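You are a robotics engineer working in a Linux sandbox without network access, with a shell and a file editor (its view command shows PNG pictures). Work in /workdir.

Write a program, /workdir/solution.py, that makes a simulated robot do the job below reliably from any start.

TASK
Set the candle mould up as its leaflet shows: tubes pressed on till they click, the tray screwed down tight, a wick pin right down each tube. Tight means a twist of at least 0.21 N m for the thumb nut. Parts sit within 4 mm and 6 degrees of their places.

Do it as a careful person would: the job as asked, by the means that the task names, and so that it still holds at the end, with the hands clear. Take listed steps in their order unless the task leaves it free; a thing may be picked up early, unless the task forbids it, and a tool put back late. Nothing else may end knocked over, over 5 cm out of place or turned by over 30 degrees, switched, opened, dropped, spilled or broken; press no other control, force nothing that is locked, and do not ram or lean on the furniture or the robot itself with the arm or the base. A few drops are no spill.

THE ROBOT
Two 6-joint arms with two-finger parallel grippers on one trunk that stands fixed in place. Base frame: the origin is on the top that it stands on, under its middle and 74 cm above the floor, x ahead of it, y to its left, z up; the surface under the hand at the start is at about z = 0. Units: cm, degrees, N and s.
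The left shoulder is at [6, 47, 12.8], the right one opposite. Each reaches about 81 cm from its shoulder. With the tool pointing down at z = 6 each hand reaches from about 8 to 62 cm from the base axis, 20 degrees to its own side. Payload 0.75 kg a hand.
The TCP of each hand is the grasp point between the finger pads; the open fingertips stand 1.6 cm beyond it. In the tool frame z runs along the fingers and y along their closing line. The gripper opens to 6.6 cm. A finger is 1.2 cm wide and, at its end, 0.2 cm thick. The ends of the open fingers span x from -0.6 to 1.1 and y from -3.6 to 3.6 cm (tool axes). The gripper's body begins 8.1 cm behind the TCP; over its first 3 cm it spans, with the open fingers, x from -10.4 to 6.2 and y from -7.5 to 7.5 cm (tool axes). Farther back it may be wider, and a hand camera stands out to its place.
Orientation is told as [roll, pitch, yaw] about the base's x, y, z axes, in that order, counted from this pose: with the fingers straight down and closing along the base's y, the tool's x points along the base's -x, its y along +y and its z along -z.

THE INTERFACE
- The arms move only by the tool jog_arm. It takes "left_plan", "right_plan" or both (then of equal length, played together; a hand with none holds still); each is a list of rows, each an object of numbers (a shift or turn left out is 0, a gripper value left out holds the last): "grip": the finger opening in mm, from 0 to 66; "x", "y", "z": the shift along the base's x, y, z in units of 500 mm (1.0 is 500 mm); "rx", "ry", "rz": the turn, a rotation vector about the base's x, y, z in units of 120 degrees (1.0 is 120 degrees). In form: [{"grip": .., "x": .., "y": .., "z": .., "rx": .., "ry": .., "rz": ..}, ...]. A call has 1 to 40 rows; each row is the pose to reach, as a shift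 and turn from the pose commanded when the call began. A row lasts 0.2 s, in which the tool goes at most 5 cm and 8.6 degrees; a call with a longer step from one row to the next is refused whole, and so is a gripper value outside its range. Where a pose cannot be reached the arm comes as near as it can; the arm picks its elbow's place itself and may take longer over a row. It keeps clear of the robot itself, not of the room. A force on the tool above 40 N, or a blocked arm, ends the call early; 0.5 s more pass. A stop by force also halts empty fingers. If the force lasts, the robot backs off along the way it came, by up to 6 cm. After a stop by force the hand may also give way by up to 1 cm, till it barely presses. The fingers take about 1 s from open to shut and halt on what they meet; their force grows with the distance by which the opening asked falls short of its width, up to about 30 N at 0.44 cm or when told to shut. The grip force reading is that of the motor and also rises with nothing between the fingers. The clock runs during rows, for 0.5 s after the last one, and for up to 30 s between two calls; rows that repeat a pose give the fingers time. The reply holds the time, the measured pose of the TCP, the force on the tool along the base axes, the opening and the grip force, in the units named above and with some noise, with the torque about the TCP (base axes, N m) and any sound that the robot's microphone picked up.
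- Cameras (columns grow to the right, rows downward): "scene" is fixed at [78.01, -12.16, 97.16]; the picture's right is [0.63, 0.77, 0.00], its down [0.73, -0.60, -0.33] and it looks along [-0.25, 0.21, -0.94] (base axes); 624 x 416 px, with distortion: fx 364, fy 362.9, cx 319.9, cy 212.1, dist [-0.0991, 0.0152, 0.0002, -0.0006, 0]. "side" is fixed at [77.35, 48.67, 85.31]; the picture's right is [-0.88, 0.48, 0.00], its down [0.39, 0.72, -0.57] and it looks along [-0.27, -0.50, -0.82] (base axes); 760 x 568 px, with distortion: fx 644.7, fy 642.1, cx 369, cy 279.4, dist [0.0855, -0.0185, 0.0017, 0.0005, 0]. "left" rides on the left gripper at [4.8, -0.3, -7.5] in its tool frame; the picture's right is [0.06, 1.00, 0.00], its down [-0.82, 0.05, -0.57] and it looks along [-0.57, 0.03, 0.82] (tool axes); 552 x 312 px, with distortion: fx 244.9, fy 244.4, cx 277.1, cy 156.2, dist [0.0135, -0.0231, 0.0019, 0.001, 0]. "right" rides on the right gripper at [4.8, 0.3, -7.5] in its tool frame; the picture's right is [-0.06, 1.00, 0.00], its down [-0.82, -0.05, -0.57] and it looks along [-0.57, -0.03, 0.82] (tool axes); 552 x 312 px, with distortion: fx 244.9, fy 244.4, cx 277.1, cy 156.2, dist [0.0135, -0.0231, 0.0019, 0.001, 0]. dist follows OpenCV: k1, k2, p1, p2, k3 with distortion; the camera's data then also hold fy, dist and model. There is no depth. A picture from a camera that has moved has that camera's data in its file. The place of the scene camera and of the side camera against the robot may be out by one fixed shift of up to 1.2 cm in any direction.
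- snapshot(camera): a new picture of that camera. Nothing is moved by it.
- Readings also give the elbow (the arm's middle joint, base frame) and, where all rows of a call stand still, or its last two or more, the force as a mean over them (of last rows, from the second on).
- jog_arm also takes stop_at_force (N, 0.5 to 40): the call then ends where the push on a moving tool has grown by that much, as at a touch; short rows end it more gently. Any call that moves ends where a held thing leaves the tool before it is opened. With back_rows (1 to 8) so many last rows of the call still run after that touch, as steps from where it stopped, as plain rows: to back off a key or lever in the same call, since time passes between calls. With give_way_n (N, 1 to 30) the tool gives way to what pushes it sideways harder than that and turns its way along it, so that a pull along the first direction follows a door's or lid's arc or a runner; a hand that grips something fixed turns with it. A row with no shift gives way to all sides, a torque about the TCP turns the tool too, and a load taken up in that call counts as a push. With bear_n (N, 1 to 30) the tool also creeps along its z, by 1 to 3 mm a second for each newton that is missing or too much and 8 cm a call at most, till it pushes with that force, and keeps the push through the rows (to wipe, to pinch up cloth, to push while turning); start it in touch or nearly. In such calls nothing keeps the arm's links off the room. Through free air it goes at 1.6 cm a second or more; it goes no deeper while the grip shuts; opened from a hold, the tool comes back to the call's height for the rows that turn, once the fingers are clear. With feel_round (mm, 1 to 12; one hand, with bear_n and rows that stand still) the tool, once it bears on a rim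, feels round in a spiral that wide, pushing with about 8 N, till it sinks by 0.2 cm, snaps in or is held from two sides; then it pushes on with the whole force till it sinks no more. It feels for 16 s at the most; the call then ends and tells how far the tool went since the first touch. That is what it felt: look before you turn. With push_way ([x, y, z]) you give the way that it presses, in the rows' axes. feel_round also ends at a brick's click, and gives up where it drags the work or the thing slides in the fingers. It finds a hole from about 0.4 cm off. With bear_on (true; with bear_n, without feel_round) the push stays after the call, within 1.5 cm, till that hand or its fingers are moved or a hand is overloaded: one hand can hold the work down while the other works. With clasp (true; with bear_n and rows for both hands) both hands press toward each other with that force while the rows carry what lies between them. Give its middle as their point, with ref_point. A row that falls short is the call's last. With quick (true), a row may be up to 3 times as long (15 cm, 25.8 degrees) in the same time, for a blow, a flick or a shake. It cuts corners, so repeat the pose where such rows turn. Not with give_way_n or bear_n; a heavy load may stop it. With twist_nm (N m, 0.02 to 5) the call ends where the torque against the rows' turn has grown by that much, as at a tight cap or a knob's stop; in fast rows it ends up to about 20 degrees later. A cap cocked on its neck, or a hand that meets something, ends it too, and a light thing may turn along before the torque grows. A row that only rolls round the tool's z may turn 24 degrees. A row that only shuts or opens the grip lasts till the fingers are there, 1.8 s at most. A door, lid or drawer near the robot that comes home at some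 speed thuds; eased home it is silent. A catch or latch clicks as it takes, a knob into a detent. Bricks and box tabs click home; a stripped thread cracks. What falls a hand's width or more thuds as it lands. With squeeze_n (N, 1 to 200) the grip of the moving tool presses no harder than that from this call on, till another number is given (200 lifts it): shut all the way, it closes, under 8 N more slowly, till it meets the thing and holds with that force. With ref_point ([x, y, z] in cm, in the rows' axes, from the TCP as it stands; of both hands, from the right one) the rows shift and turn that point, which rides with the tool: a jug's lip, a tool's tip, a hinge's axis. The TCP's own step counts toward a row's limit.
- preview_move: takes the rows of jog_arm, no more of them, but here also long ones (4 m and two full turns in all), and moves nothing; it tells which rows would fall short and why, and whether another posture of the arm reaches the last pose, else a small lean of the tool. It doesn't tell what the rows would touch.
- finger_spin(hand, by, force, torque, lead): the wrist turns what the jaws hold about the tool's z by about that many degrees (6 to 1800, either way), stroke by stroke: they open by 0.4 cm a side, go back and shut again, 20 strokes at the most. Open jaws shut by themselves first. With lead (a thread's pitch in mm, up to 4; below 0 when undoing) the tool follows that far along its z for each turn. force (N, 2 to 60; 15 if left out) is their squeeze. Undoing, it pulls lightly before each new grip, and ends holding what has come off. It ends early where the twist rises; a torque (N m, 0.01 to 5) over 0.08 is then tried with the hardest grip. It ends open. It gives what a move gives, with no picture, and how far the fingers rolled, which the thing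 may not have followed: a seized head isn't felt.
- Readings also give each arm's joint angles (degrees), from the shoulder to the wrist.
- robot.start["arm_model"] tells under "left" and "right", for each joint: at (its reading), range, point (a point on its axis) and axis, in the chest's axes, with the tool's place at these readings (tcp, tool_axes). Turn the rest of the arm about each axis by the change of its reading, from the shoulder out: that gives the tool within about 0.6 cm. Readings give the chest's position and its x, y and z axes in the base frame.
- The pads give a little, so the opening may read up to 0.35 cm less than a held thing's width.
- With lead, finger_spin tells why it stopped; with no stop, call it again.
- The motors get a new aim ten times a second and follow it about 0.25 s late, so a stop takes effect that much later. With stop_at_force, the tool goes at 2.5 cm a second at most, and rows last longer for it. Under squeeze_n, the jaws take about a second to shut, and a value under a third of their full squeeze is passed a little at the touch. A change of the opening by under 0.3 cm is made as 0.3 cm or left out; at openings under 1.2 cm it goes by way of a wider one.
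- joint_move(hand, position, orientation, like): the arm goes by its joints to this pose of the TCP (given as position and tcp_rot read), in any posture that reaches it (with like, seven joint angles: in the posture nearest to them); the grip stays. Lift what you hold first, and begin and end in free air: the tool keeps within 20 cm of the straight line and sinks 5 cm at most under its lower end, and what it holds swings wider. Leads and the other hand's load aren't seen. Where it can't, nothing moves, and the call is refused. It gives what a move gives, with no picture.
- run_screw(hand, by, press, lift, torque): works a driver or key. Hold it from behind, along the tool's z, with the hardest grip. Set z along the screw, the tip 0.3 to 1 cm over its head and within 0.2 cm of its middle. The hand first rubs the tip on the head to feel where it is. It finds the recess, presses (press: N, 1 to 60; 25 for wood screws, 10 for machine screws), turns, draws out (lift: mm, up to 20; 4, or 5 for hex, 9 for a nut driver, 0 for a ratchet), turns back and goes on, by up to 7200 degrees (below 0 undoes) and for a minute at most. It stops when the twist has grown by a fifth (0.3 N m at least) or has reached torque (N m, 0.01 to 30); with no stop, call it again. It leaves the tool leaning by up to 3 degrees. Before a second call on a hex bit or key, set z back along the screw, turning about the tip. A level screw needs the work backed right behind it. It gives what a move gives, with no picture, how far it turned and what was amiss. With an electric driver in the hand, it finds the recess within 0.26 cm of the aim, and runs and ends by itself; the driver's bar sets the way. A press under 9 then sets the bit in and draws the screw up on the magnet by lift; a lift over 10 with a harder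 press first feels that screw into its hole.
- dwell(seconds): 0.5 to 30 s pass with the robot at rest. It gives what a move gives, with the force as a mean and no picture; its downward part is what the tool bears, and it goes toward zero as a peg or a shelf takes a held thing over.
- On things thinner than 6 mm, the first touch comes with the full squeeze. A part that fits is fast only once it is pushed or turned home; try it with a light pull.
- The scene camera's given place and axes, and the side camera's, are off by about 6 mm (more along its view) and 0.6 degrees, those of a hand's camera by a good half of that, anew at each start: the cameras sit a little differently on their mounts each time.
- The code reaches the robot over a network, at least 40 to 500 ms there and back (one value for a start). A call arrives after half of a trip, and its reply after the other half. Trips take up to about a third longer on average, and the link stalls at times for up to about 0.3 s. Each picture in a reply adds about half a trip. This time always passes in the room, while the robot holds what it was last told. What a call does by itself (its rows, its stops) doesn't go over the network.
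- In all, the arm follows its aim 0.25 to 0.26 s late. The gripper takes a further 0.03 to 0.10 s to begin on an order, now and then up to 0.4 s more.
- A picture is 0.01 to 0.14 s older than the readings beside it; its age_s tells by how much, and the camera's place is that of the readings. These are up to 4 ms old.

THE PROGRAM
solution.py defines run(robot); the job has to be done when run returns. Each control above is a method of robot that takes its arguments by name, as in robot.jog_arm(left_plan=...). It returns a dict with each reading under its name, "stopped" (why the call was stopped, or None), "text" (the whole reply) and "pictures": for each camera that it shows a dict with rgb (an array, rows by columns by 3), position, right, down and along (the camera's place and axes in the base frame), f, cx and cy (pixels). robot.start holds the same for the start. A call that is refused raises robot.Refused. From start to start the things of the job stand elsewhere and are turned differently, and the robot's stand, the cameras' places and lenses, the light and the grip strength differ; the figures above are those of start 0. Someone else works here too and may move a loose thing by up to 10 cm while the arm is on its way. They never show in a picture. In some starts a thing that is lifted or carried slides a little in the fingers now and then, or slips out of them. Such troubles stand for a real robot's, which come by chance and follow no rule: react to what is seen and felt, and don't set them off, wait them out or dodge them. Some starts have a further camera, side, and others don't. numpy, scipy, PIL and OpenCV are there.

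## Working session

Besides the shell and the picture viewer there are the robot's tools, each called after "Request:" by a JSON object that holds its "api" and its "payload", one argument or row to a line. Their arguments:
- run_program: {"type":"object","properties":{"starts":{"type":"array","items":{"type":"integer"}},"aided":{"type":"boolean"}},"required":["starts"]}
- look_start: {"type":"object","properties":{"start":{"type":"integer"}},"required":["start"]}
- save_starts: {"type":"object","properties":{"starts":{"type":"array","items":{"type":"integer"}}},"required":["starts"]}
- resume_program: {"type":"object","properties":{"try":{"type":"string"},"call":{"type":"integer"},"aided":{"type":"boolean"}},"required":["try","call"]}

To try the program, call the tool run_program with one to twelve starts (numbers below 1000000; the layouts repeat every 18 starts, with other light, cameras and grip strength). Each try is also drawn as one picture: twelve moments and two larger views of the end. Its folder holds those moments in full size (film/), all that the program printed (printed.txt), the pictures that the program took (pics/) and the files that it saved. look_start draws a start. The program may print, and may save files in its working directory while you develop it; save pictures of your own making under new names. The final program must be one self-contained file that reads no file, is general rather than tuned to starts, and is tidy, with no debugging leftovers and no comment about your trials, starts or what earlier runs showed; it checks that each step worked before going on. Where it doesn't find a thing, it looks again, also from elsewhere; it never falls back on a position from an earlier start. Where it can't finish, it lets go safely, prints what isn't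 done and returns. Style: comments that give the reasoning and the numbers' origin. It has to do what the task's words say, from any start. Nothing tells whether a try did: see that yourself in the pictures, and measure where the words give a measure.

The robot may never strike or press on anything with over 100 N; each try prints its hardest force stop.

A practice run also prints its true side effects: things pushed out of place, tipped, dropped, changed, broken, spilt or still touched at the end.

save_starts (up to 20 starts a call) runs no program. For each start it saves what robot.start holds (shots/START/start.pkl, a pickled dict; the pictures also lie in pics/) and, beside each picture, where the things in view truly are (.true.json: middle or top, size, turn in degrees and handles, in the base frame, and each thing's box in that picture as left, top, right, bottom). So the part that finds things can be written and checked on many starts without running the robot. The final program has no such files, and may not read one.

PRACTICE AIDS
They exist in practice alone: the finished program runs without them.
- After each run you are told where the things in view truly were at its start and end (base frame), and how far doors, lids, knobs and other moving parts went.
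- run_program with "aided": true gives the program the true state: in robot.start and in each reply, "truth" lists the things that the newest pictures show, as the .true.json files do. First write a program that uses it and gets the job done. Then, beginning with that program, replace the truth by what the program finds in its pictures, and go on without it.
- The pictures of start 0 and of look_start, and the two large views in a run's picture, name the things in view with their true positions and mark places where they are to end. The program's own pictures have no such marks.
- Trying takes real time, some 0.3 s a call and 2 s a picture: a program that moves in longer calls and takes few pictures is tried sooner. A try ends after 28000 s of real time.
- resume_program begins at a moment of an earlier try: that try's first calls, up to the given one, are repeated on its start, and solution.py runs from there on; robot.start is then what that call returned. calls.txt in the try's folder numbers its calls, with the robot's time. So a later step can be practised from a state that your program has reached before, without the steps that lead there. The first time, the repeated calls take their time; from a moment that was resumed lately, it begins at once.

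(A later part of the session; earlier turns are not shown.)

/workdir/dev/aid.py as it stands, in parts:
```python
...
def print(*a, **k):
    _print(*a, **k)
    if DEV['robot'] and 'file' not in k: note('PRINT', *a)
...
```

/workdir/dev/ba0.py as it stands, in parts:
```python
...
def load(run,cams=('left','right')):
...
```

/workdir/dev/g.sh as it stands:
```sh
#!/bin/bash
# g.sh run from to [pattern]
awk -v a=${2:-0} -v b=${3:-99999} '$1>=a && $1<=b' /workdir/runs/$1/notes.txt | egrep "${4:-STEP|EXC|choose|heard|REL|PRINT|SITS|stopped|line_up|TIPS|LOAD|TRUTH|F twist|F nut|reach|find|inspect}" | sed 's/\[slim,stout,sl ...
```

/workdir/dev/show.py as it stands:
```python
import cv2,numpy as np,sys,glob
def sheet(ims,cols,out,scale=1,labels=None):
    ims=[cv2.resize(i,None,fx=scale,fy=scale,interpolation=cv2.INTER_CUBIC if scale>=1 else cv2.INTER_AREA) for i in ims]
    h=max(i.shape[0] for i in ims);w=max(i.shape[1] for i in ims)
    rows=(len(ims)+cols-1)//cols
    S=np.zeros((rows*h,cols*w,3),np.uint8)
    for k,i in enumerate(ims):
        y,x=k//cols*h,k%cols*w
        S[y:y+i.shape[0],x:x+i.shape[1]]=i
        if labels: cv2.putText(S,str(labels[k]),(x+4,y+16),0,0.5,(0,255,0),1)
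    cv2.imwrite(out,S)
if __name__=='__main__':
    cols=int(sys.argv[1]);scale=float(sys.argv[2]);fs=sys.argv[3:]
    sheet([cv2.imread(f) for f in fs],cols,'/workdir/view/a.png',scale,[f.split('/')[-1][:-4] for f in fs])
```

Request:
{"api": "run_program", "payload": {
  "starts": [55,76,64,65,85,71],
  "aided": false
}}

```text
start 55: the program ran to its end; ended at 2631 s after 1043 calls; force stops 0; side effects: none; picture: runs/044_start55/film.png
truly, at the start (base frame, cm): candle mould foot middle [44.1, 5.7, 6.6], turned 87.0 degrees; pouring tray middle [61.6, 6.2, 0.8], turned 90.0 degrees; wick pin middle [46.2, 27.0, 6.9], turned 86.0 degrees; wick pin middle [46.5, 31.4, 6.9], turned 86.0 degrees; wick pin middle [46.8, 35.8, 6.9], turned 86.0 degrees; wick pin middle [47.1, 40.2, 6.9], turned 86.0 degrees; slim mould tube middle [56.5, -25.0, 2.3], turned 62.0 degrees; stout mould tube middle [69.6, -21.2, 2.1], turned 167.0 degrees; stout mould tube middle [48.8, -31.4, 2.9], turned -46.0 degrees; slim mould tube middle [48.9, -12.0, 1.4], turned 74.0 degrees; thumb nut middle [50.7, 26.4, 1.7], turned 50.0 degrees; thumb nut middle [60.4, 37.5, 1.2], turned -39.0 degrees; candle mould leaflet middle [22.6, 10.7, 13.3], turned 98.0 degrees; tube board middle [51.1, -23.9, 1.3], turned 82.0 degrees; wick pin board middle [51.2, 33.2, 2.7], turned 86.0 degrees
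truly, at the end (base frame, cm): candle mould foot middle [42.8, 5.3, 6.6], turned 86.0 degrees; pouring tray middle [42.8, 5.4, 11.9], turned 86.0 degrees; wick pin middle [43.0, 8.2, 7.7], turned -7.0 degrees; wick pin middle [43.4, 13.2, 7.7], turned 15.0 degrees; wick pin middle [42.6, 2.7, 7.7], turned 56.0 degrees; wick pin middle [42.4, -2.5, 7.7], turned 74.0 degrees; slim mould tube middle [43.3, 13.1, 6.4], turned -94.0 degrees; stout mould tube middle [42.7, 2.5, 6.4], turned -3.0 degrees; stout mould tube middle [43.0, 8.1, 6.4], turned -123.0 degrees; slim mould tube middle [42.4, -2.4, 6.4], turned 133.0 degrees; thumb nut middle [43.7, 18.3, 12.2], turned 48.0 degrees; thumb nut middle [42.0, -7.6, 12.2], turned -153.0 degrees; wick pin board middle [51.1, 33.2, 2.7], turned 86.0 degrees
LEFT [] time 2631 real 3660

start 76: the program ran to its end; ended at 2950 s after 1321 calls; force stops 0; side effects: none; picture: runs/044_start76/film.png
truly, at the start (base frame, cm): candle mould foot middle [45.3, 5.4, 6.6], turned 83.0 degrees; pouring tray middle [61.4, 8.3, 0.8], turned 88.0 degrees; wick pin middle [50.7, 29.3, 6.9], turned 86.0 degrees; wick pin middle [51.0, 33.7, 6.9], turned 86.0 degrees; wick pin middle [51.3, 38.1, 6.9], turned 86.0 degrees; wick pin middle [51.6, 42.5, 6.9], turned 86.0 degrees; slim mould tube middle [60.5, -22.6, 2.3], turned 61.0 degrees; stout mould tube middle [57.7, -17.2, 5.7], turned 104.0 degrees; stout mould tube middle [45.1, -24.1, 2.8], turned 124.0 degrees; slim mould tube middle [49.3, -10.3, 1.4], turned -76.0 degrees; thumb nut middle [44.3, 43.4, 0.8], turned 14.0 degrees; thumb nut middle [43.7, 34.5, 0.8], turned 162.0 degrees; candle mould leaflet middle [26.5, 10.7, 13.3], turned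 92.0 degrees; tube board middle [54.4, -22.6, 1.3], turned 104.0 degrees
truly, at the end (base frame, cm): candle mould foot middle [44.8, 5.5, 6.6], turned 85.0 degrees; pouring tray middle [44.7, 5.5, 11.9], turned 85.0 degrees; wick pin middle [45.4, 13.3, 7.7], turned 16.0 degrees; wick pin middle [44.9, 8.4, 7.7], turned 96.0 degrees; wick pin middle [44.5, 2.7, 7.7], turned 39.0 degrees; wick pin middle [44.0, -2.2, 7.7], turned 86.0 degrees; slim mould tube middle [44.1, -2.2, 6.4], turned -66.0 degrees; stout mould tube middle [45.1, 8.3, 6.4], turned -172.0 degrees; stout mould tube middle [44.5, 2.8, 6.4], turned -77.0 degrees; slim mould tube middle [45.5, 13.3, 6.4], turned 100.0 degrees; thumb nut middle [46.0, 18.5, 12.2], turned -162.0 degrees; thumb nut middle [43.6, -7.4, 12.2], turned 144.0 degrees; wick pin board middle [55.4, 35.5, 2.7], turned 87.0 degrees
Trouble: the tube doesn't go into its place
LEFT [] time 2950 real 4053

start 64: the program ran to its end; ended at 1926 s after 783 calls; force stops 0; side effects: none; picture: runs/044_start64/film.png
truly, at the start (base frame, cm): candle mould foot middle [44.7, -0.6, 6.6], turned 87.0 degrees; pouring tray middle [58.9, -0.7, 0.8], turned 85.0 degrees; wick pin middle [49.3, 21.9, 6.9], turned 84.0 degrees; wick pin middle [49.8, 26.2, 6.9], turned 84.0 degrees; wick pin middle [50.3, 30.6, 6.9], turned 84.0 degrees; wick pin middle [50.8, 35.0, 6.9], turned 84.0 degrees; slim mould tube middle [57.5, -32.6, 5.7], turned 97.0 degrees; stout mould tube middle [54.0, -28.1, 3.0], turned -101.0 degrees; stout mould tube middle [31.9, -37.5, 2.1], turned 14.0 degrees; slim mould tube middle [43.9, -21.8, 2.3], turned 92.0 degrees; thumb nut middle [62.6, 19.7, 1.2], turned -122.0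 degrees; thumb nut middle [44.2, 36.3, 0.8], turned -118.0 degrees; candle mould leaflet middle [24.5, 4.4, 13.3], turned 100.0 degrees; tube board middle [52.5, -28.7, 1.3], turned 97.0 degrees; wick pin board middle [54.6, 27.9, 2.7], turned 84.0 degrees
truly, at the end (base frame, cm): candle mould foot middle [44.6, -0.8, 6.6], turned 87.0 degrees; pouring tray middle [44.5, -0.9, 11.9], turned 87.0 degrees; wick pin middle [49.3, 21.9, 6.9], turned 84.0 degrees; wick pin middle [49.8, 26.2, 6.9], turned 84.0 degrees; wick pin middle [50.3, 30.6, 6.9], turned 84.0 degrees; wick pin middle [50.8, 35.0, 6.9], turned 84.0 degrees; slim mould tube middle [45.0, 7.0, 6.4], turned 107.0 degrees; stout mould tube middle [44.8, 2.0, 6.4], turned -59.0 degrees; stout mould tube middle [44.5, -3.6, 6.4], turned -123.0 degrees; slim mould tube middle [44.2, -8.6, 6.4], turned -77.0 degrees; thumb nut middle [62.6, 19.7, 1.2], turned -122.0 degrees; thumb nut middle [45.3, 12.2, 12.2], turned 99.0 degrees
Trouble: the left hand can't go round the nut
Trouble: the left hand can't go round the nut
Trouble: the left hand can't go round the nut
Trouble: the left hand can't go round the nut
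Trouble: the nut is no longer on its stud
Trouble: the nut slipped out of the fingers
LEFT ['not both nuts are on', 'not all wick pins are in'] time 1926 real 2610

start 65: the program ran to its end; ended at 3203 s after 1303 calls; force stops 0; side effects: none; picture: runs/044_start65/film.png
truly, at the start (base frame, cm): candle mould foot middle [43.6, 5.5, 6.6], turned 81.0 degrees; pouring tray middle [57.5, 4.1, 0.8], turned 89.0 degrees; wick pin middle [46.8, 27.2, 6.9], turned 90.0 degrees; wick pin middle [46.8, 31.6, 6.9], turned 90.0 degrees; wick pin middle [46.8, 36.0, 6.9], turned 90.0 degrees; wick pin middle [46.8, 40.4, 6.9], turned 90.0 degrees; slim mould tube middle [55.4, -35.6, 1.4], turned 88.0 degrees; stout mould tube middle [57.6, -14.6, 3.0], turned -124.0 degrees; stout mould tube middle [43.6, -29.4, 2.9], turned 4.0 degrees; slim mould tube middle [50.9, -20.9, 2.3], turned 80.0 degrees; thumb nut middle [56.7, 33.4, 1.7], turned -154.0 degrees; thumb nut middle [60.2, 25.0, 1.2], turned -129.0 degrees; candle mould leaflet middle [23.6, 3.4, 13.3], turned 94.0 degrees; tube board middle [51.6, -22.3, 1.3], turned 89.0 degrees; wick pin board middle [51.4, 33.7, 2.7], turned 90.0 degrees
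truly, at the end (base frame, cm): candle mould foot middle [42.7, 5.4, 6.6], turned 78.0 degrees; pouring tray middle [42.7, 5.4, 11.9], turned 78.0 degrees; wick pin middle [41.2, -2.2, 7.7], turned -25.0 degrees; wick pin middle [42.1, 2.7, 7.7], turned 42.0 degrees; wick pin middle [43.3, 8.2, 7.7], turned -24.0 degrees; wick pin middle [44.3, 13.1, 7.7], turned -174.0 degrees; slim mould tube middle [41.1, -2.2, 6.4], turned 65.0 degrees; stout mould tube middle [42.1, 2.7, 6.4], turned -88.0 degrees; stout mould tube middle [43.3, 8.2, 6.4], turned -101.0 degrees; slim mould tube middle [44.3, 13.1, 6.4], turned -90.0 degrees; thumb nut middle [45.3, 18.2, 12.2], turned -142.0 degrees; thumb nut middle [40.1, -7.3, 12.2], turned 76.0 degrees; wick pin board middle [51.3, 33.7, 2.7], turned 90.0 degrees
Trouble: the tube has moved
Trouble: the pin isn't right down
LEFT [] time 3203 real 4222

start 85: the program ran to its end; ended at 2407 s after 1060 calls; force stops 0; side effects: none; picture: runs/044_start85/film.png
truly, at the start (base frame, cm): candle mould foot middle [46.9, 5.3, 6.6], turned 90.0 degrees; pouring tray middle [59.1, 3.0, 0.8], turned -105.0 degrees; wick pin middle [46.4, 26.4, 6.9], turned 90.0 degrees; wick pin middle [46.3, 30.8, 6.9], turned 90.0 degrees; wick pin middle [46.3, 35.2, 6.9], turned 90.0 degrees; wick pin middle [46.3, 39.6, 6.9], turned 90.0 degrees; slim mould tube middle [53.3, -29.7, 2.3], turned -6.0 degrees; stout mould tube middle [59.0, -22.0, 2.9], turned 133.0 degrees; stout mould tube middle [30.2, -28.6, 2.1], turned -6.0 degrees; slim mould tube middle [43.3, -10.8, 1.4], turned -89.0 degrees; thumb nut middle [62.1, 28.7, 0.8], turned 15.0 degrees; thumb nut middle [57.1, 37.8, 1.7], turned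 90.0 degrees; candle mould leaflet middle [26.8, 9.3, 13.3], turned 92.0 degrees; tube board middle [51.1, -23.6, 1.3], turned 96.0 degrees
truly, at the end (base frame, cm): candle mould foot middle [46.7, 5.3, 6.6], turned 90.0 degrees; pouring tray middle [46.6, 5.4, 11.9], turned -90.0 degrees; wick pin middle [46.7, 8.2, 7.7], turned 91.0 degrees; wick pin middle [46.6, 13.2, 7.7], turned 78.0 degrees; wick pin middle [46.6, 2.6, 7.7], turned 61.0 degrees; wick pin middle [46.7, -2.5, 7.7], turned 74.0 degrees; slim mould tube middle [46.7, 13.1, 6.4], turned -120.0 degrees; stout mould tube middle [46.7, 8.1, 6.4], turned -89.0 degrees; stout mould tube middle [46.7, 2.5, 6.4], turned -101.0 degrees; slim mould tube middle [46.7, -2.5, 6.4], turned 139.0 degrees; thumb nut middle [46.8, -7.7, 12.2], turned 129.0 degrees; thumb nut middle [46.6, 18.3, 12.2], turned 60.0 degrees; wick pin board middle [50.7, 33.0, 2.7], turned 90.0 degrees
LEFT [] time 2407 real 3356

start 71: the program ran to its end; ended at 2668 s after 1153 calls; force stops 0; side effects: none; picture: runs/044_start71/film.png
truly, at the start (base frame, cm): candle mould foot middle [44.4, -3.3, 6.6], turned 90.0 degrees; pouring tray middle [56.4, -3.9, 0.8], turned 74.0 degrees; wick pin middle [51.5, 17.6, 6.9], turned 81.0 degrees; wick pin middle [52.2, 22.0, 6.9], turned 81.0 degrees; wick pin middle [52.9, 26.3, 6.9], turned 81.0 degrees; wick pin middle [53.6, 30.7, 6.9], turned 81.0 degrees; slim mould tube middle [56.3, -37.9, 2.3], turned -154.0 degrees; stout mould tube middle [61.1, -28.7, 3.0], turned 94.0 degrees; stout mould tube middle [50.1, -34.5, 5.7], turned 91.0 degrees; slim mould tube middle [53.0, -28.7, 2.3], turned -177.0 degrees; thumb nut middle [59.0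, 14.4, 1.7], turned -88.0 degrees; thumb nut middle [44.8, 20.0, 0.8], turned -178.0 degrees; candle mould leaflet middle [26.1, -1.4, 13.3], turned 98.0 degrees; tube board middle [54.5, -29.9, 1.3], turned 91.0 degrees; wick pin board middle [57.0, 23.3, 2.7], turned 81.0 degrees
truly, at the end (base frame, cm): candle mould foot middle [43.5, -3.1, 6.6], turned 94.0 degrees; pouring tray middle [43.5, -3.1, 11.9], turned 94.0 degrees; wick pin middle [43.7, -6.0, 7.7], turned 8.0 degrees; wick pin middle [43.4, -0.4, 7.7], turned -24.0 degrees; wick pin middle [42.9, 4.7, 7.7], turned -22.0 degrees; wick pin middle [43.9, -11.0, 7.7], turned 108.0 degrees; slim mould tube middle [42.9, 4.7, 6.4], turned -56.0 degrees; stout mould tube middle [43.7, -5.9, 6.4], turned -9.0 degrees; stout mould tube middle [43.3, -0.3, 6.4], turned 155.0 degrees; slim mould tube middle [44.0, -10.9, 6.4], turned -71.0 degrees; thumb nut middle [44.4, -16.1, 12.2], turned -26.0 degrees; thumb nut middle [42.5, 9.9, 12.2], turned 61.0 degrees
LEFT [] time 2667 real 3610
```

```bash
cd /workdir; cp -r src /tmp/src_bak7; n=$(grep -n -m1 'PRINT Trouble' runs/044_start64/notes.txt | cut -d: -f1); sed -n "$((n-45)),\$p" runs/044_start64/notes.txt | grep -v 'shed\|look s' | cut -c1-230 | head -170
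```

```text
 541 F twist [0.03]
 542   look left foot 0.99 tray 0.89 pinB 0.94
 543   settle left [44.59 11.98 13.62]/0 0.15 -> 0.11 (1.1s)
 544   grip left 0 -> open 2.91 6.58 (1.8s)
 549 F twist [0.]
 550   look left foot 0.97 tray 0.90 pinB 0.94
 550   settle left [44.55 11.98 13.62]/0 0.15 -> 0.05 (0.0s)
 551   grip left 0 -> open 2.88 6.58 (1.6s)
 556 F twist [0.02]
 557   look left foot 0.99 tray 0.88 pinB 0.96
 558   settle left [44.37 12.03 13.62]/0 0.15 -> 0.12 (1.1s)
 559   grip left 0 -> open 2.85 6.58 (1.5s)
 564 F twist [0.]
 565   look left foot 1.00 tray 0.92 pinB 0.95
 567   settle left [44.17 12.06 13.62]/0 0.15 -> 0.09 (2.4s)
 568   grip left 0 -> open 2.91 6.58 (2.0s)
 573 F twist [0.03]
 574   look left foot 0.97 tray 0.92 pinB 0.96
 575   settle left [43.94 12.11 13.62]/0 0.15 -> 0.05 (1.2s)
 576   grip left 0 -> open 2.86 6.58 (1.6s)
 581 F twist [0.03]
 582   look left foot 0.99 tray 0.44 pinB 0.95
 583   settle left [43.81 12.09 13.62]/0 0.15 -> 0.07 (1.1s)
 584   grip left 0 -> open 2.86 6.58 (2.2s)
 589 F twist [0.]
 590   look left foot 0.98 tray 0.36 pinB 0.96
 591   settle left [43.75 12.09 13.62]/0 0.15 -> 0.10 (1.1s)
 592   grip left 0 -> open 2.91 6.58 (1.7s)
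 597 F twist [0.03]
 598   look left foot 0.98 tray 0.42 pinB 0.96
 598   settle left [43.71 12.09 13.62]/0 0.15 -> 0.09 (0.0s)
 599   grip left 0 -> open 2.86 6.58 (2.3s)
 604 F twist [0.02]
 605   look left foot 1.00 tray 0.39 pinB 0.96
 605   settle left [43.66 12.1  13.62]/0 0.15 -> 0.14 (0.0s)
 606   grip left 0 -> open 2.88 6.58 (1.9s)
 623 F twist [-0.   -0.   -0.02  0.04  0.05  0.05  0.03  0.    0.07  0.05  0.    0.04  0.03  0.  ]
 624   look left foot 0.99 tray 0.40 pinB 0.95
 625   settle left [43.59 12.14 13.62]/0 0.15 -> 0.09 (1.2s)
 626   grip left 0 -> open 2.91 6.58 (1.7s)
 643 F twist [0.02 0.01 0.03 0.02 0.03 0.04 0.02 0.02 0.09 0.06 0.19 0.23 0.18 0.31]
 644   look left foot 0.94 tray 0.32 pinB 0.95
 645   settle left [43.56 12.14 13.62]/0 0.15 -> 0.10 (1.2s)
 646   grip left 0 -> open 2.86 6.58 (1.4s)
 655   < jog_arm {} stopped in row 8 (left hand): the held thing left the tool; the commanded pose is now the measured one
 655 PRINT Trouble: the left hand can't go round the nut
 655 > recover
 655 > let_go left
 656   grip left 4.00 -> open 4.00 6.58 (1.9s)
 657 CHECKPOINT c0657 time 1594 real 2249
 657 STEP a nut isn't tight
 659   travel left [41.6 34.2 50.2 -0.  95.7 21.6] -> None (6.2s)
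 660   look left foot 0.53 tray 0.84 pinB 0.83
 661   look left foot 0.60 tray 0.85 pinB 0.90 nut 0.54
 662   settle left [43.71 12.11 15.92]/0 0.15 -> 0.06 (0.0s)
 664   look left foot 0.71 tray 0.65 pinB 0.96
 664   settle left [43.84 12.07 13.62]/0 0.15 -> 0.15 (0.0s)
 681 F idle [-0.01  0.01  0.06  0.03  0.04  0.02  0.04  0.02  0.    0.01  0.04  0.02 -0.02  0.03]
 682   look left foot 0.97 tray 0.42 pinB 0.96
 682   settle left [43.88 12.07 13.62]/0 0.15 -> 0.09 (0.0s)
 683   grip left 0 -> open 2.83 6.58 (2.1s)
 685   < jog_arm {} stopped in row 11 (left hand): the held thing left the tool; the commanded pose is now the measured one
 685 PRINT Trouble: the left hand can't go round the nut
 685 > recover
 685 > let_go left
 686   grip left 4.00 -> open 4.00 6.58 (2.1s)
 687 CHECKPOINT c0687 time 1677 real 2323
 687 STEP a nut isn't tight
 690   travel left [41.4 35.  48.7 -0.  96.3 20.5] -> None (7.6s)
 691   look left foot 0.30 tray 0.50 pinB 0.95
 691 > seek_nearby foot []
 693   find [foot] [ 32.  56. -13.  11.] -> [None] (2.9s)
 694   look left foot 0.20 tray 0.47 pinB 0.94 nut 0.38
 695   settle left [43.9  12.04 15.92]/0 0.15 -> 0.13 (0.0s)
 697   look left foot 0.14 tray 0.50 pinB 0.96
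 697   settle left [43.83 12.05 13.62]/0 0.15 -> 0.09 (0.0s)
 714 F idle [ 0.03 -0.01  0.05  0.04  0.02  0.03  0.07  0.04  0.07  0.04  0.05  0.02  0.03  0.04]
 715   look left foot 0.07 tray 0.46 pinB 0.95
 715   settle left [43.82 12.05 13.62]/0 0.15 -> 0.15 (0.0s)
 716   grip left 0 -> open 2.83 6.58 (1.6s)
 718   < jog_arm {} stopped in row 7 (left hand): the held thing left the tool; the commanded pose is now the measured one
 718 PRINT Trouble: the left hand can't go round the nut
 718 > recover
 718 > let_go left
 719   grip left 4.00 -> open 4.00 6.58 (2.3s)
 720 CHECKPOINT c0720 time 1764 real 2429
 720 STEP a nut isn't tight
 722   travel left [41.5 34.9 48.9 -0.  96.2 20.3] -> None (6.9s)
 723   look left foot 0.26 tray 0.49 pinB 0.92
 723 > seek_nearby foot []
 725   find [foot] [ 32.  56. -13.  11.] -> [None] (2.3s)
 726   look left foot 0.10 tray 0.52 pinB 0.91 nut 0.41
 728   settle left [43.9  12.03 15.92]/0 0.15 -> 0.13 (1.1s)
 730   look left foot 0.07 tray 0.51 pinB 0.96
 730   settle left [43.88 12.02 13.62]/0 0.15 -> 0.09 (0.0s)
 747 F idle [0.05 0.03 0.04 0.01 0.03 0.02 0.03 0.05 0.   0.02 0.05 0.03 0.06 0.06]
 748   look left foot 0.07 tray 0.52 pinB 0.96
 749   settle left [43.88 12.03 13.62]/0 0.15 -> 0.12 (1.2s)
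 750   grip left 0 -> open 2.70 6.58 (1.8s)
 751   < jog_arm {} stopped in row 18 (left hand): the held thing left the tool; the commanded pose is now the measured one
 751 PRINT Trouble: the left hand can't go round the nut
 751 > recover
 751 > let_go left
 752   grip left 4.00 -> open 4.00 6.58 (2.4s)
 753 CHECKPOINT c0753 time 1845 real 2519
 753 STEP a nut isn't tight
 755   travel left [41.5 35.  48.6 -0.  96.4 19.7] -> None (3.7s)
 756   look left foot 0.13 tray 0.21 pinB 0.94
 756 > seek_nearby foot []
 758   find [foot] [ 31.  55. -13.  11.] -> [None] (2.9s)
 759   look left foot 0.09 tray 0.19 pinB 0.94 nut 0.02
 759 PRINT Trouble: the nut is no longer on its stud
 759 > recover
 759 CHECKPOINT c0759 time 1851 real 2532
 759 STEP not both nuts are on
 759   choose [] [@[-13.1   0.   13. ],@[13.1  0.  13. ]] True -> None (0.0s)
 759   choose [] [@[-13.1   0.   13. ],@[13.1  0.  13. ]] -> None (0.0s)
 759 > hunt [nut,nut,nut] [54.4 27.3 -0. ] 
 761 > seek_nearby foot []
 762   find [foot] [ 32.  56. -13.  11.] -> [None] (2.0s)
 764   travel left [  9.4  28.   52.3  33.8  89.8 103.9] -> None (7.7s)
 765   look left foot 0.18 tray 0.32 pinB 0.90
 765 > seek_nearby foot []
 767   find [foot] [ 32.  56. -13.  11.] -> [None] (2.4s)
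 767   find [nut,nut,nut] [36. 72.  9. 45.] -> ['[45.56 11.54 12.18]/179', '[62.34 19.13  1.2 ]/139', None] (4.8s)
 767   choose [nut,nut,nut] [@[-13.1   0.   13. ],@[13.1  0.  13. ]] -> Plan(2.9 left nut take 2.8 [45.63 11.4  13.4 ]/9 give 0.0 [43.95 11.87 14.25]/10) goal @[13.1  0.  13. ] (7.3s)
 767 > take Plan(2.9 left nut take 2.8 [45.63 11.4  13.4 ]/9 give 0.0 [43.95 11.87 14.25]/10) goal @[13.1  0.  13. ]
 770   travel left [ 39.2  29.6  52.2   3.   89.8 -20.6] -> None (18.1s)
 771   look left foot 0.00 tray 0.15 tubeB 0.82 pinB 0.76
 771 > seek_nearby foot []
 773   find [foot] [ 32.  56. -13.  11.] -> [None] (2.9s)
 773   inspect left nut -> nut (6.6s)
 775   look left foot 0.04 tray 0.00 tubeB 0.86 pinB 0.89 nut 0.81
 775   settle left [45.41 11.84 16.84]/9 0.30 -> 0.17 (0.0s)
 776   settle left [45.63 11.48 14.17]/9 0.15 -> 0.08 (0.0s)
 777   settle left [45.69 11.37 13.38]/9 0.15 -> 0.13 (0.0s)
 778   grip left 0 -> open 2.88 6.58 (1.8s)
 779   < jog_arm {} stopped in row 7 (left hand): the held thing left the tool; the commanded pose is now the measured one
 779 PRINT Trouble: the nut slipped out of the fingers
 779 > recover
 779 > let_go left
 780   grip left 4.00 -> open 4.00 6.58 (1.4s)
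 783   travel left [-10. -25.  90.   0.  80.   0.] -> None (4.6s)
 783 PRINT LEFT ['not both nuts are on', 'not all wick pins are in'] time 1926 real 2610
```

```bash
cd /workdir && o=runs/044_start64/o; python3 dev/show.py 2 0.6 $o/0542_left.jpg $o/0574_left.jpg $o/0644_left.jpg $o/0660_left.jpg $o/0682_left.jpg $o/0691_left.jpg; W=120 dev/g.sh 044_start64 440 545 "settle left|look left|idle|grip left|STEP" | tail -42
```

```text
 444 settle left [45.11 12.33 15.24]/17 0.04 [45.2 11.8 13.4] [1,1,0.30,1,1,0.10] -> 0.08 (10.4s)
 446 look left tray 0.92 pinB 0.97
 449 look left tray 0.81 pinB 0.95
 455 look left tray 0.91 pinB 0.93
 456 grip left 4.00 -> open 4.02 6.58 (3.4s)
 459 look left tray 0.96 pinB 0.93 nut 0.86
 459 STEP a nut isn't tight
 466 look left foot 0.98 tray 0.79 pinB 0.95
 467 look left foot 0.96 tray 0.76 pinB 0.93 nut 0.81
 470 settle left [45.1 11.81 15.92]/0 0.15 -> 0.09 (2.5s)
 472 look left foot 0.94 tray 0.93 pinB 0.97
 473 settle left [45.08 11.83 13.62]/0 0.15 -> 0.12 (1.5s)
 490 F idle [0.04 0.07 0.02 0.03 0.03 0.01 0.06 0.03 0.06 0.05 0.02 0.04 0.04 0.03]
 491 look left foot 0.97 tray 0.95 pinB 0.95
 492 settle left [45.07 11.84 13.62]/0 0.15 -> 0.10 (1.4s)
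 493 grip left 0 -> open 2.91 6.58 (1.8s)
 499 look left foot 0.93 tray 0.95 pinB 0.96
 501 settle left [45.07 11.84 13.62]/0 0.15 -> 0.09 (2.6s)
 502 grip left 0 -> open 2.86 6.58 (1.6s)
 508 look left foot 0.98 tray 0.86 pinB 0.95
 510 settle left [45.07 11.86 13.62]/0 0.15 -> 0.08 (1.8s)
 511 grip left 0 -> open 2.85 6.58 (1.7s)
 517 look left foot 0.98 tray 0.94 pinB 0.95
 518 settle left [45.06 11.86 13.62]/0 0.15 -> 0.12 (1.0s)
 519 grip left 0 -> open 2.91 6.58 (1.3s)
 525 look left foot 0.97 tray 0.88 pinB 0.95
 527 settle left [45.07 11.87 13.62]/0 0.15 -> 0.06 (2.1s)
 528 grip left 0 -> open 2.85 6.58 (1.7s)
 534 look left foot 0.99 tray 0.88 pinB 0.95
 535 settle left [44.81 11.93 13.62]/0 0.15 -> 0.06 (1.6s)
 536 grip left 0 -> open 2.86 6.58 (2.0s)
 542 look left foot 0.99 tray 0.89 pinB 0.94
 543 settle left [44.59 11.98 13.62]/0 0.15 -> 0.11 (1.1s)
 544 grip left 0 -> open 2.91 6.58 (1.8s)
```

View /workdir/view/a.png

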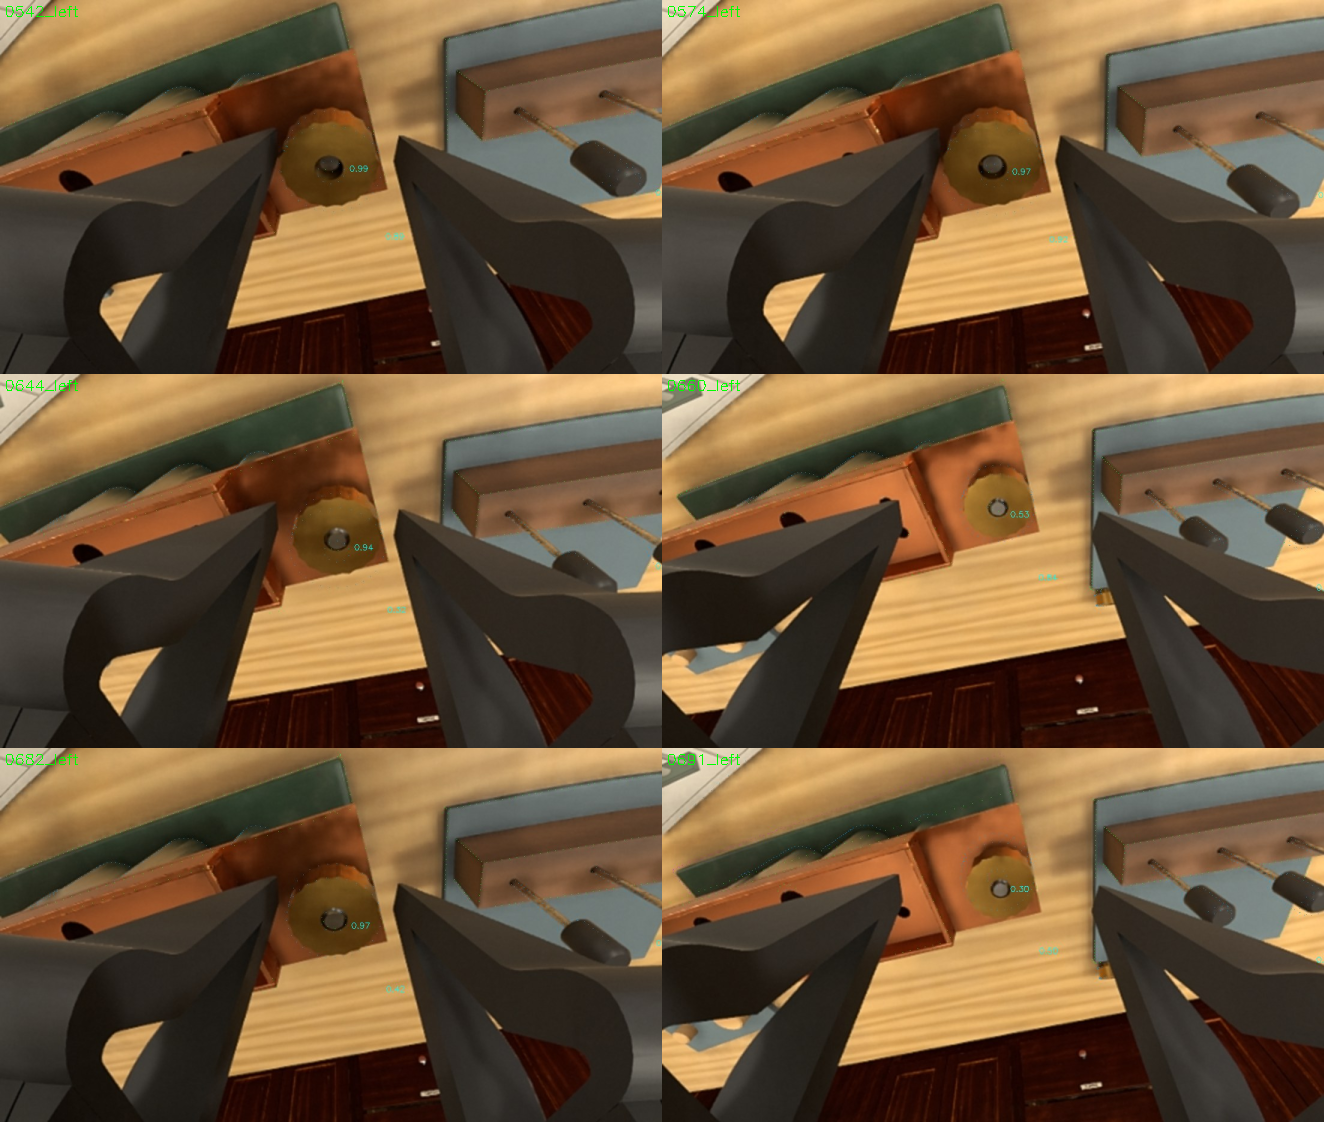

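```bash
cd /workdir/dev && cat > t56.py <<'E'
from replay import *
L=pickle.load(open('/workdir/runs/%s/log.pkl'%sys.argv[1],'rb')); s=sys.argv[2]
for l in L[1:]:
    if any(int(a)<=l[4]<=int(b) for a,b in zip(sys.argv[3::2],sys.argv[4::2])) and l[0]!='snapshot':
        r=l[2]; print(l[4],len(l[1].get(s+'_plan',[])),r[s+'_position'],'q6',r[s+'_joint angles'][-1],'F',r[s+'_contact_force'],'T',r[s+'_ft_torque'][2],'open',r[s+'_opening'],r[s+'_gripper_force'],bool(r['stopped']))
E
python3 t56.py 044_start64 left 516 537 626 656 683 686; grep -c 'left the tool' ../runs/04*/notes.txt ../runs/038*/notes.txt | grep -v ':0'
```

```text
516 33 [45.58, 13.17, 14.16] q6 18.3 F [1.7, -0.6, 1.7] T 0.02 open 4.03 0.1 False
518 4 [45.69, 13.22, 13.87] q6 18.3 F [12.6, -10.1, 5.3] T -0.01 open 4.03 0.1 False
519 1 [45.61, 13.09, 13.84] q6 18.3 F [14.4, -11.7, 6.3] T -0.02 open 2.91 23.0 False
520 40 [45.63, 13.08, 13.84] q6 -61.5 F [-18.5, 14.5, -1.7] T 0.07 open 2.91 23.4 False
521 32 [45.63, 13.09, 13.79] q6 -121.6 F [14.9, -13.5, 14.2] T 0.08 open 2.91 22.9 False
522 1 [45.64, 13.1, 13.78] q6 -121.6 F [1.9, -0.5, -2.9] T -0.01 open 4.02 0.1 False
523 40 [45.39, 13.24, 13.21] q6 -41.8 F [2.1, -2.6, 2.7] T -0.04 open 4.02 0.0 False
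524 33 [45.47, 13.06, 13.52] q6 18.4 F [-10.2, 6.8, -6.4] T 0.01 open 4.02 0.1 False
526 4 [45.59, 13.1, 13.99] q6 18.3 F [10.1, -10.1, 5.3] T -0.01 open 4.02 0.0 False
527 4 [45.64, 13.19, 13.61] q6 18.3 F [8.2, -6.7, 1.1] T 0.0 open 4.02 0.0 False
528 1 [45.55, 13.1, 13.64] q6 18.3 F [-11.1, 9.1, -2.2] T -0.02 open 2.85 22.8 False
529 40 [45.48, 13.22, 13.64] q6 -61.5 F [11.9, -10.5, 0.3] T 0.07 open 2.83 22.8 False
530 32 [45.48, 13.13, 13.62] q6 -121.3 F [6.1, -6.9, 0.3] T 0.07 open 2.83 23.4 False
531 1 [45.48, 13.14, 13.66] q6 -121.5 F [-0.6, 0.5, -1.4] T -0.03 open 4.03 0.0 False
532 40 [45.77, 13.32, 13.66] q6 -41.8 F [4.4, -2.7, 3.8] T -0.04 open 4.03 0.1 False
533 33 [45.7, 13.27, 13.6] q6 18.3 F [9.0, -7.1, 2.6] T -0.03 open 4.03 0.1 False
535 4 [45.33, 13.22, 13.79] q6 18.3 F [4.4, -2.0, -0.6] T -0.04 open 4.03 0.1 False
536 1 [45.27, 13.14, 13.8] q6 18.3 F [1.5, -1.1, 0.0] T 0.01 open 2.86 22.7 False
537 40 [45.21, 13.27, 13.8] q6 -60.7 F [19.9, -17.1, 4.1] T 0.04 open 2.85 23.1 False
626 1 [44.03, 13.36, 13.66] q6 22.7 F [-5.2, 5.9, -1.3] T -0.01 open 2.91 22.5 False
627 7 [44.03, 13.38, 13.63] q6 12.6 F [6.6, -8.0, 0.6] T 0.06 open 2.91 23.4 False
628 7 [44.04, 13.38, 13.65] q6 2.9 F [-3.7, 1.2, 3.8] T 0.05 open 2.91 23.0 False
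629 7 [44.04, 13.4, 13.63] q6 -7.1 F [14.9, -14.6, -1.0] T 0.07 open 2.91 22.9 False
630 7 [44.06, 13.4, 13.65] q6 -17.1 F [-3.9, 2.0, 1.9] T 0.06 open 2.91 22.7 False
631 7 [44.06, 13.41, 13.63] q6 -27.1 F [2.3, -3.6, -10.1] T 0.07 open 2.91 22.9 False
632 7 [44.07, 13.41, 13.64] q6 -37.1 F [-5.2, 4.6, 0.8] T 0.08 open 2.91 23.3 False
633 7 [44.11, 13.42, 13.6] q6 -47.1 F [20.2, -18.1, 2.9] T 0.06 open 2.91 22.8 False
634 7 [44.13, 13.41, 13.63] q6 -57.2 F [2.9, -2.1, 6.3] T 0.06 open 2.91 22.9 False
635 7 [44.13, 13.42, 13.6] q6 -67.0 F [17.3, -14.7, 1.1] T 0.13 open 2.91 22.7 False
636 8 [44.16, 13.42, 13.64] q6 -77.1 F [-8.9, 8.3, -9.9] T 0.1 open 2.88 23.2 False
637 7 [44.2, 13.47, 13.66] q6 -86.6 F [-7.3, 7.2, -9.1] T 0.23 open 2.83 23.4 False
638 8 [44.25, 13.53, 13.7] q6 -96.3 F [-3.5, 4.0, -14.5] T 0.27 open 2.85 22.7 False
639 8 [44.41, 13.63, 13.7] q6 -106.6 F [8.3, -3.0, 0.1] T 0.22 open 2.78 23.1 False
640 8 [44.59, 13.63, 13.77] q6 -116.2 F [-10.8, 14.1, -0.6] T 0.35 open 2.75 23.1 False
641 1 [44.44, 13.47, 13.76] q6 -116.3 F [-7.2, 5.0, -4.7] T -0.01 open 4.05 0.0 False
642 40 [43.86, 13.49, 13.94] q6 -37.2 F [12.4, -9.7, 1.8] T -0.04 open 4.05 0.0 False
643 33 [43.95, 13.37, 14.17] q6 22.8 F [-10.1, 7.9, -3.8] T 0.01 open 4.05 0.1 False
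645 4 [44.07, 13.47, 13.7] q6 22.7 F [-8.5, 8.5, -7.0] T -0.04 open 4.05 0.1 False
646 1 [44.0, 13.38, 13.72] q6 22.8 F [4.4, -4.8, 2.1] T 0.04 open 2.86 23.0 False
647 7 [43.87, 13.45, 13.74] q6 13.9 F [-5.8, 2.7, 5.4] T 0.35 open 2.9 23.5 False
648 8 [43.85, 13.66, 13.74] q6 3.8 F [0.6, -0.2, -6.3] T 0.35 open 2.82 23.3 False
649 8 [44.04, 13.62, 13.78] q6 -6.6 F [-19.2, 17.9, 0.1] T 0.17 open 2.83 22.7 False
650 8 [44.1, 13.63, 13.65] q6 -16.7 F [2.0, 1.2, 10.3] T 0.17 open 2.85 23.1 False
651 8 [44.18, 13.84, 13.65] q6 -26.0 F [-4.6, 6.5, 5.8] T 0.31 open 2.78 22.8 False
652 8 [44.44, 14.08, 13.65] q6 -36.5 F [4.3, 2.7, -7.1] T 0.27 open 2.74 23.1 False
653 8 [44.63, 14.29, 13.68] q6 -46.8 F [0.3, 7.2, -2.5] T 0.11 open 2.54 22.7 False
654 8 [44.81, 14.47, 13.67] q6 -56.3 F [-1.9, 9.9, -3.5] T 0.25 open 2.42 23.2 False
655 8 [45.32, 14.88, 14.04] q6 -67.4 F [-5.4, 4.2, -2.6] T 0.01 open 0.0 16.3 True
656 1 [45.31, 14.85, 14.06] q6 -67.4 F [-7.6, 6.0, -3.4] T -0.02 open 4.0 0.1 False
683 1 [44.34, 13.28, 13.77] q6 22.0 F [1.9, 0.0, 0.7] T -0.02 open 2.83 22.7 False
684 40 [45.23, 14.85, 13.8] q6 -57.4 F [11.8, -2.2, 15.7] T 0.23 open 1.42 23.3 False
685 32 [45.96, 14.88, 13.84] q6 -78.1 F [-3.7, 5.0, -3.6] T 0.01 open 0.0 17.8 True
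686 1 [45.95, 14.85, 13.86] q6 -78.1 F [-6.9, 6.7, -4.0] T 0.0 open 4.0 0.1 False
../runs/040_start41/notes.txt:1
../runs/040_start44/notes.txt:1
../runs/043_start62/notes.txt:1
../runs/044_start64/notes.txt:5
../runs/038_start18/notes.txt:1
```

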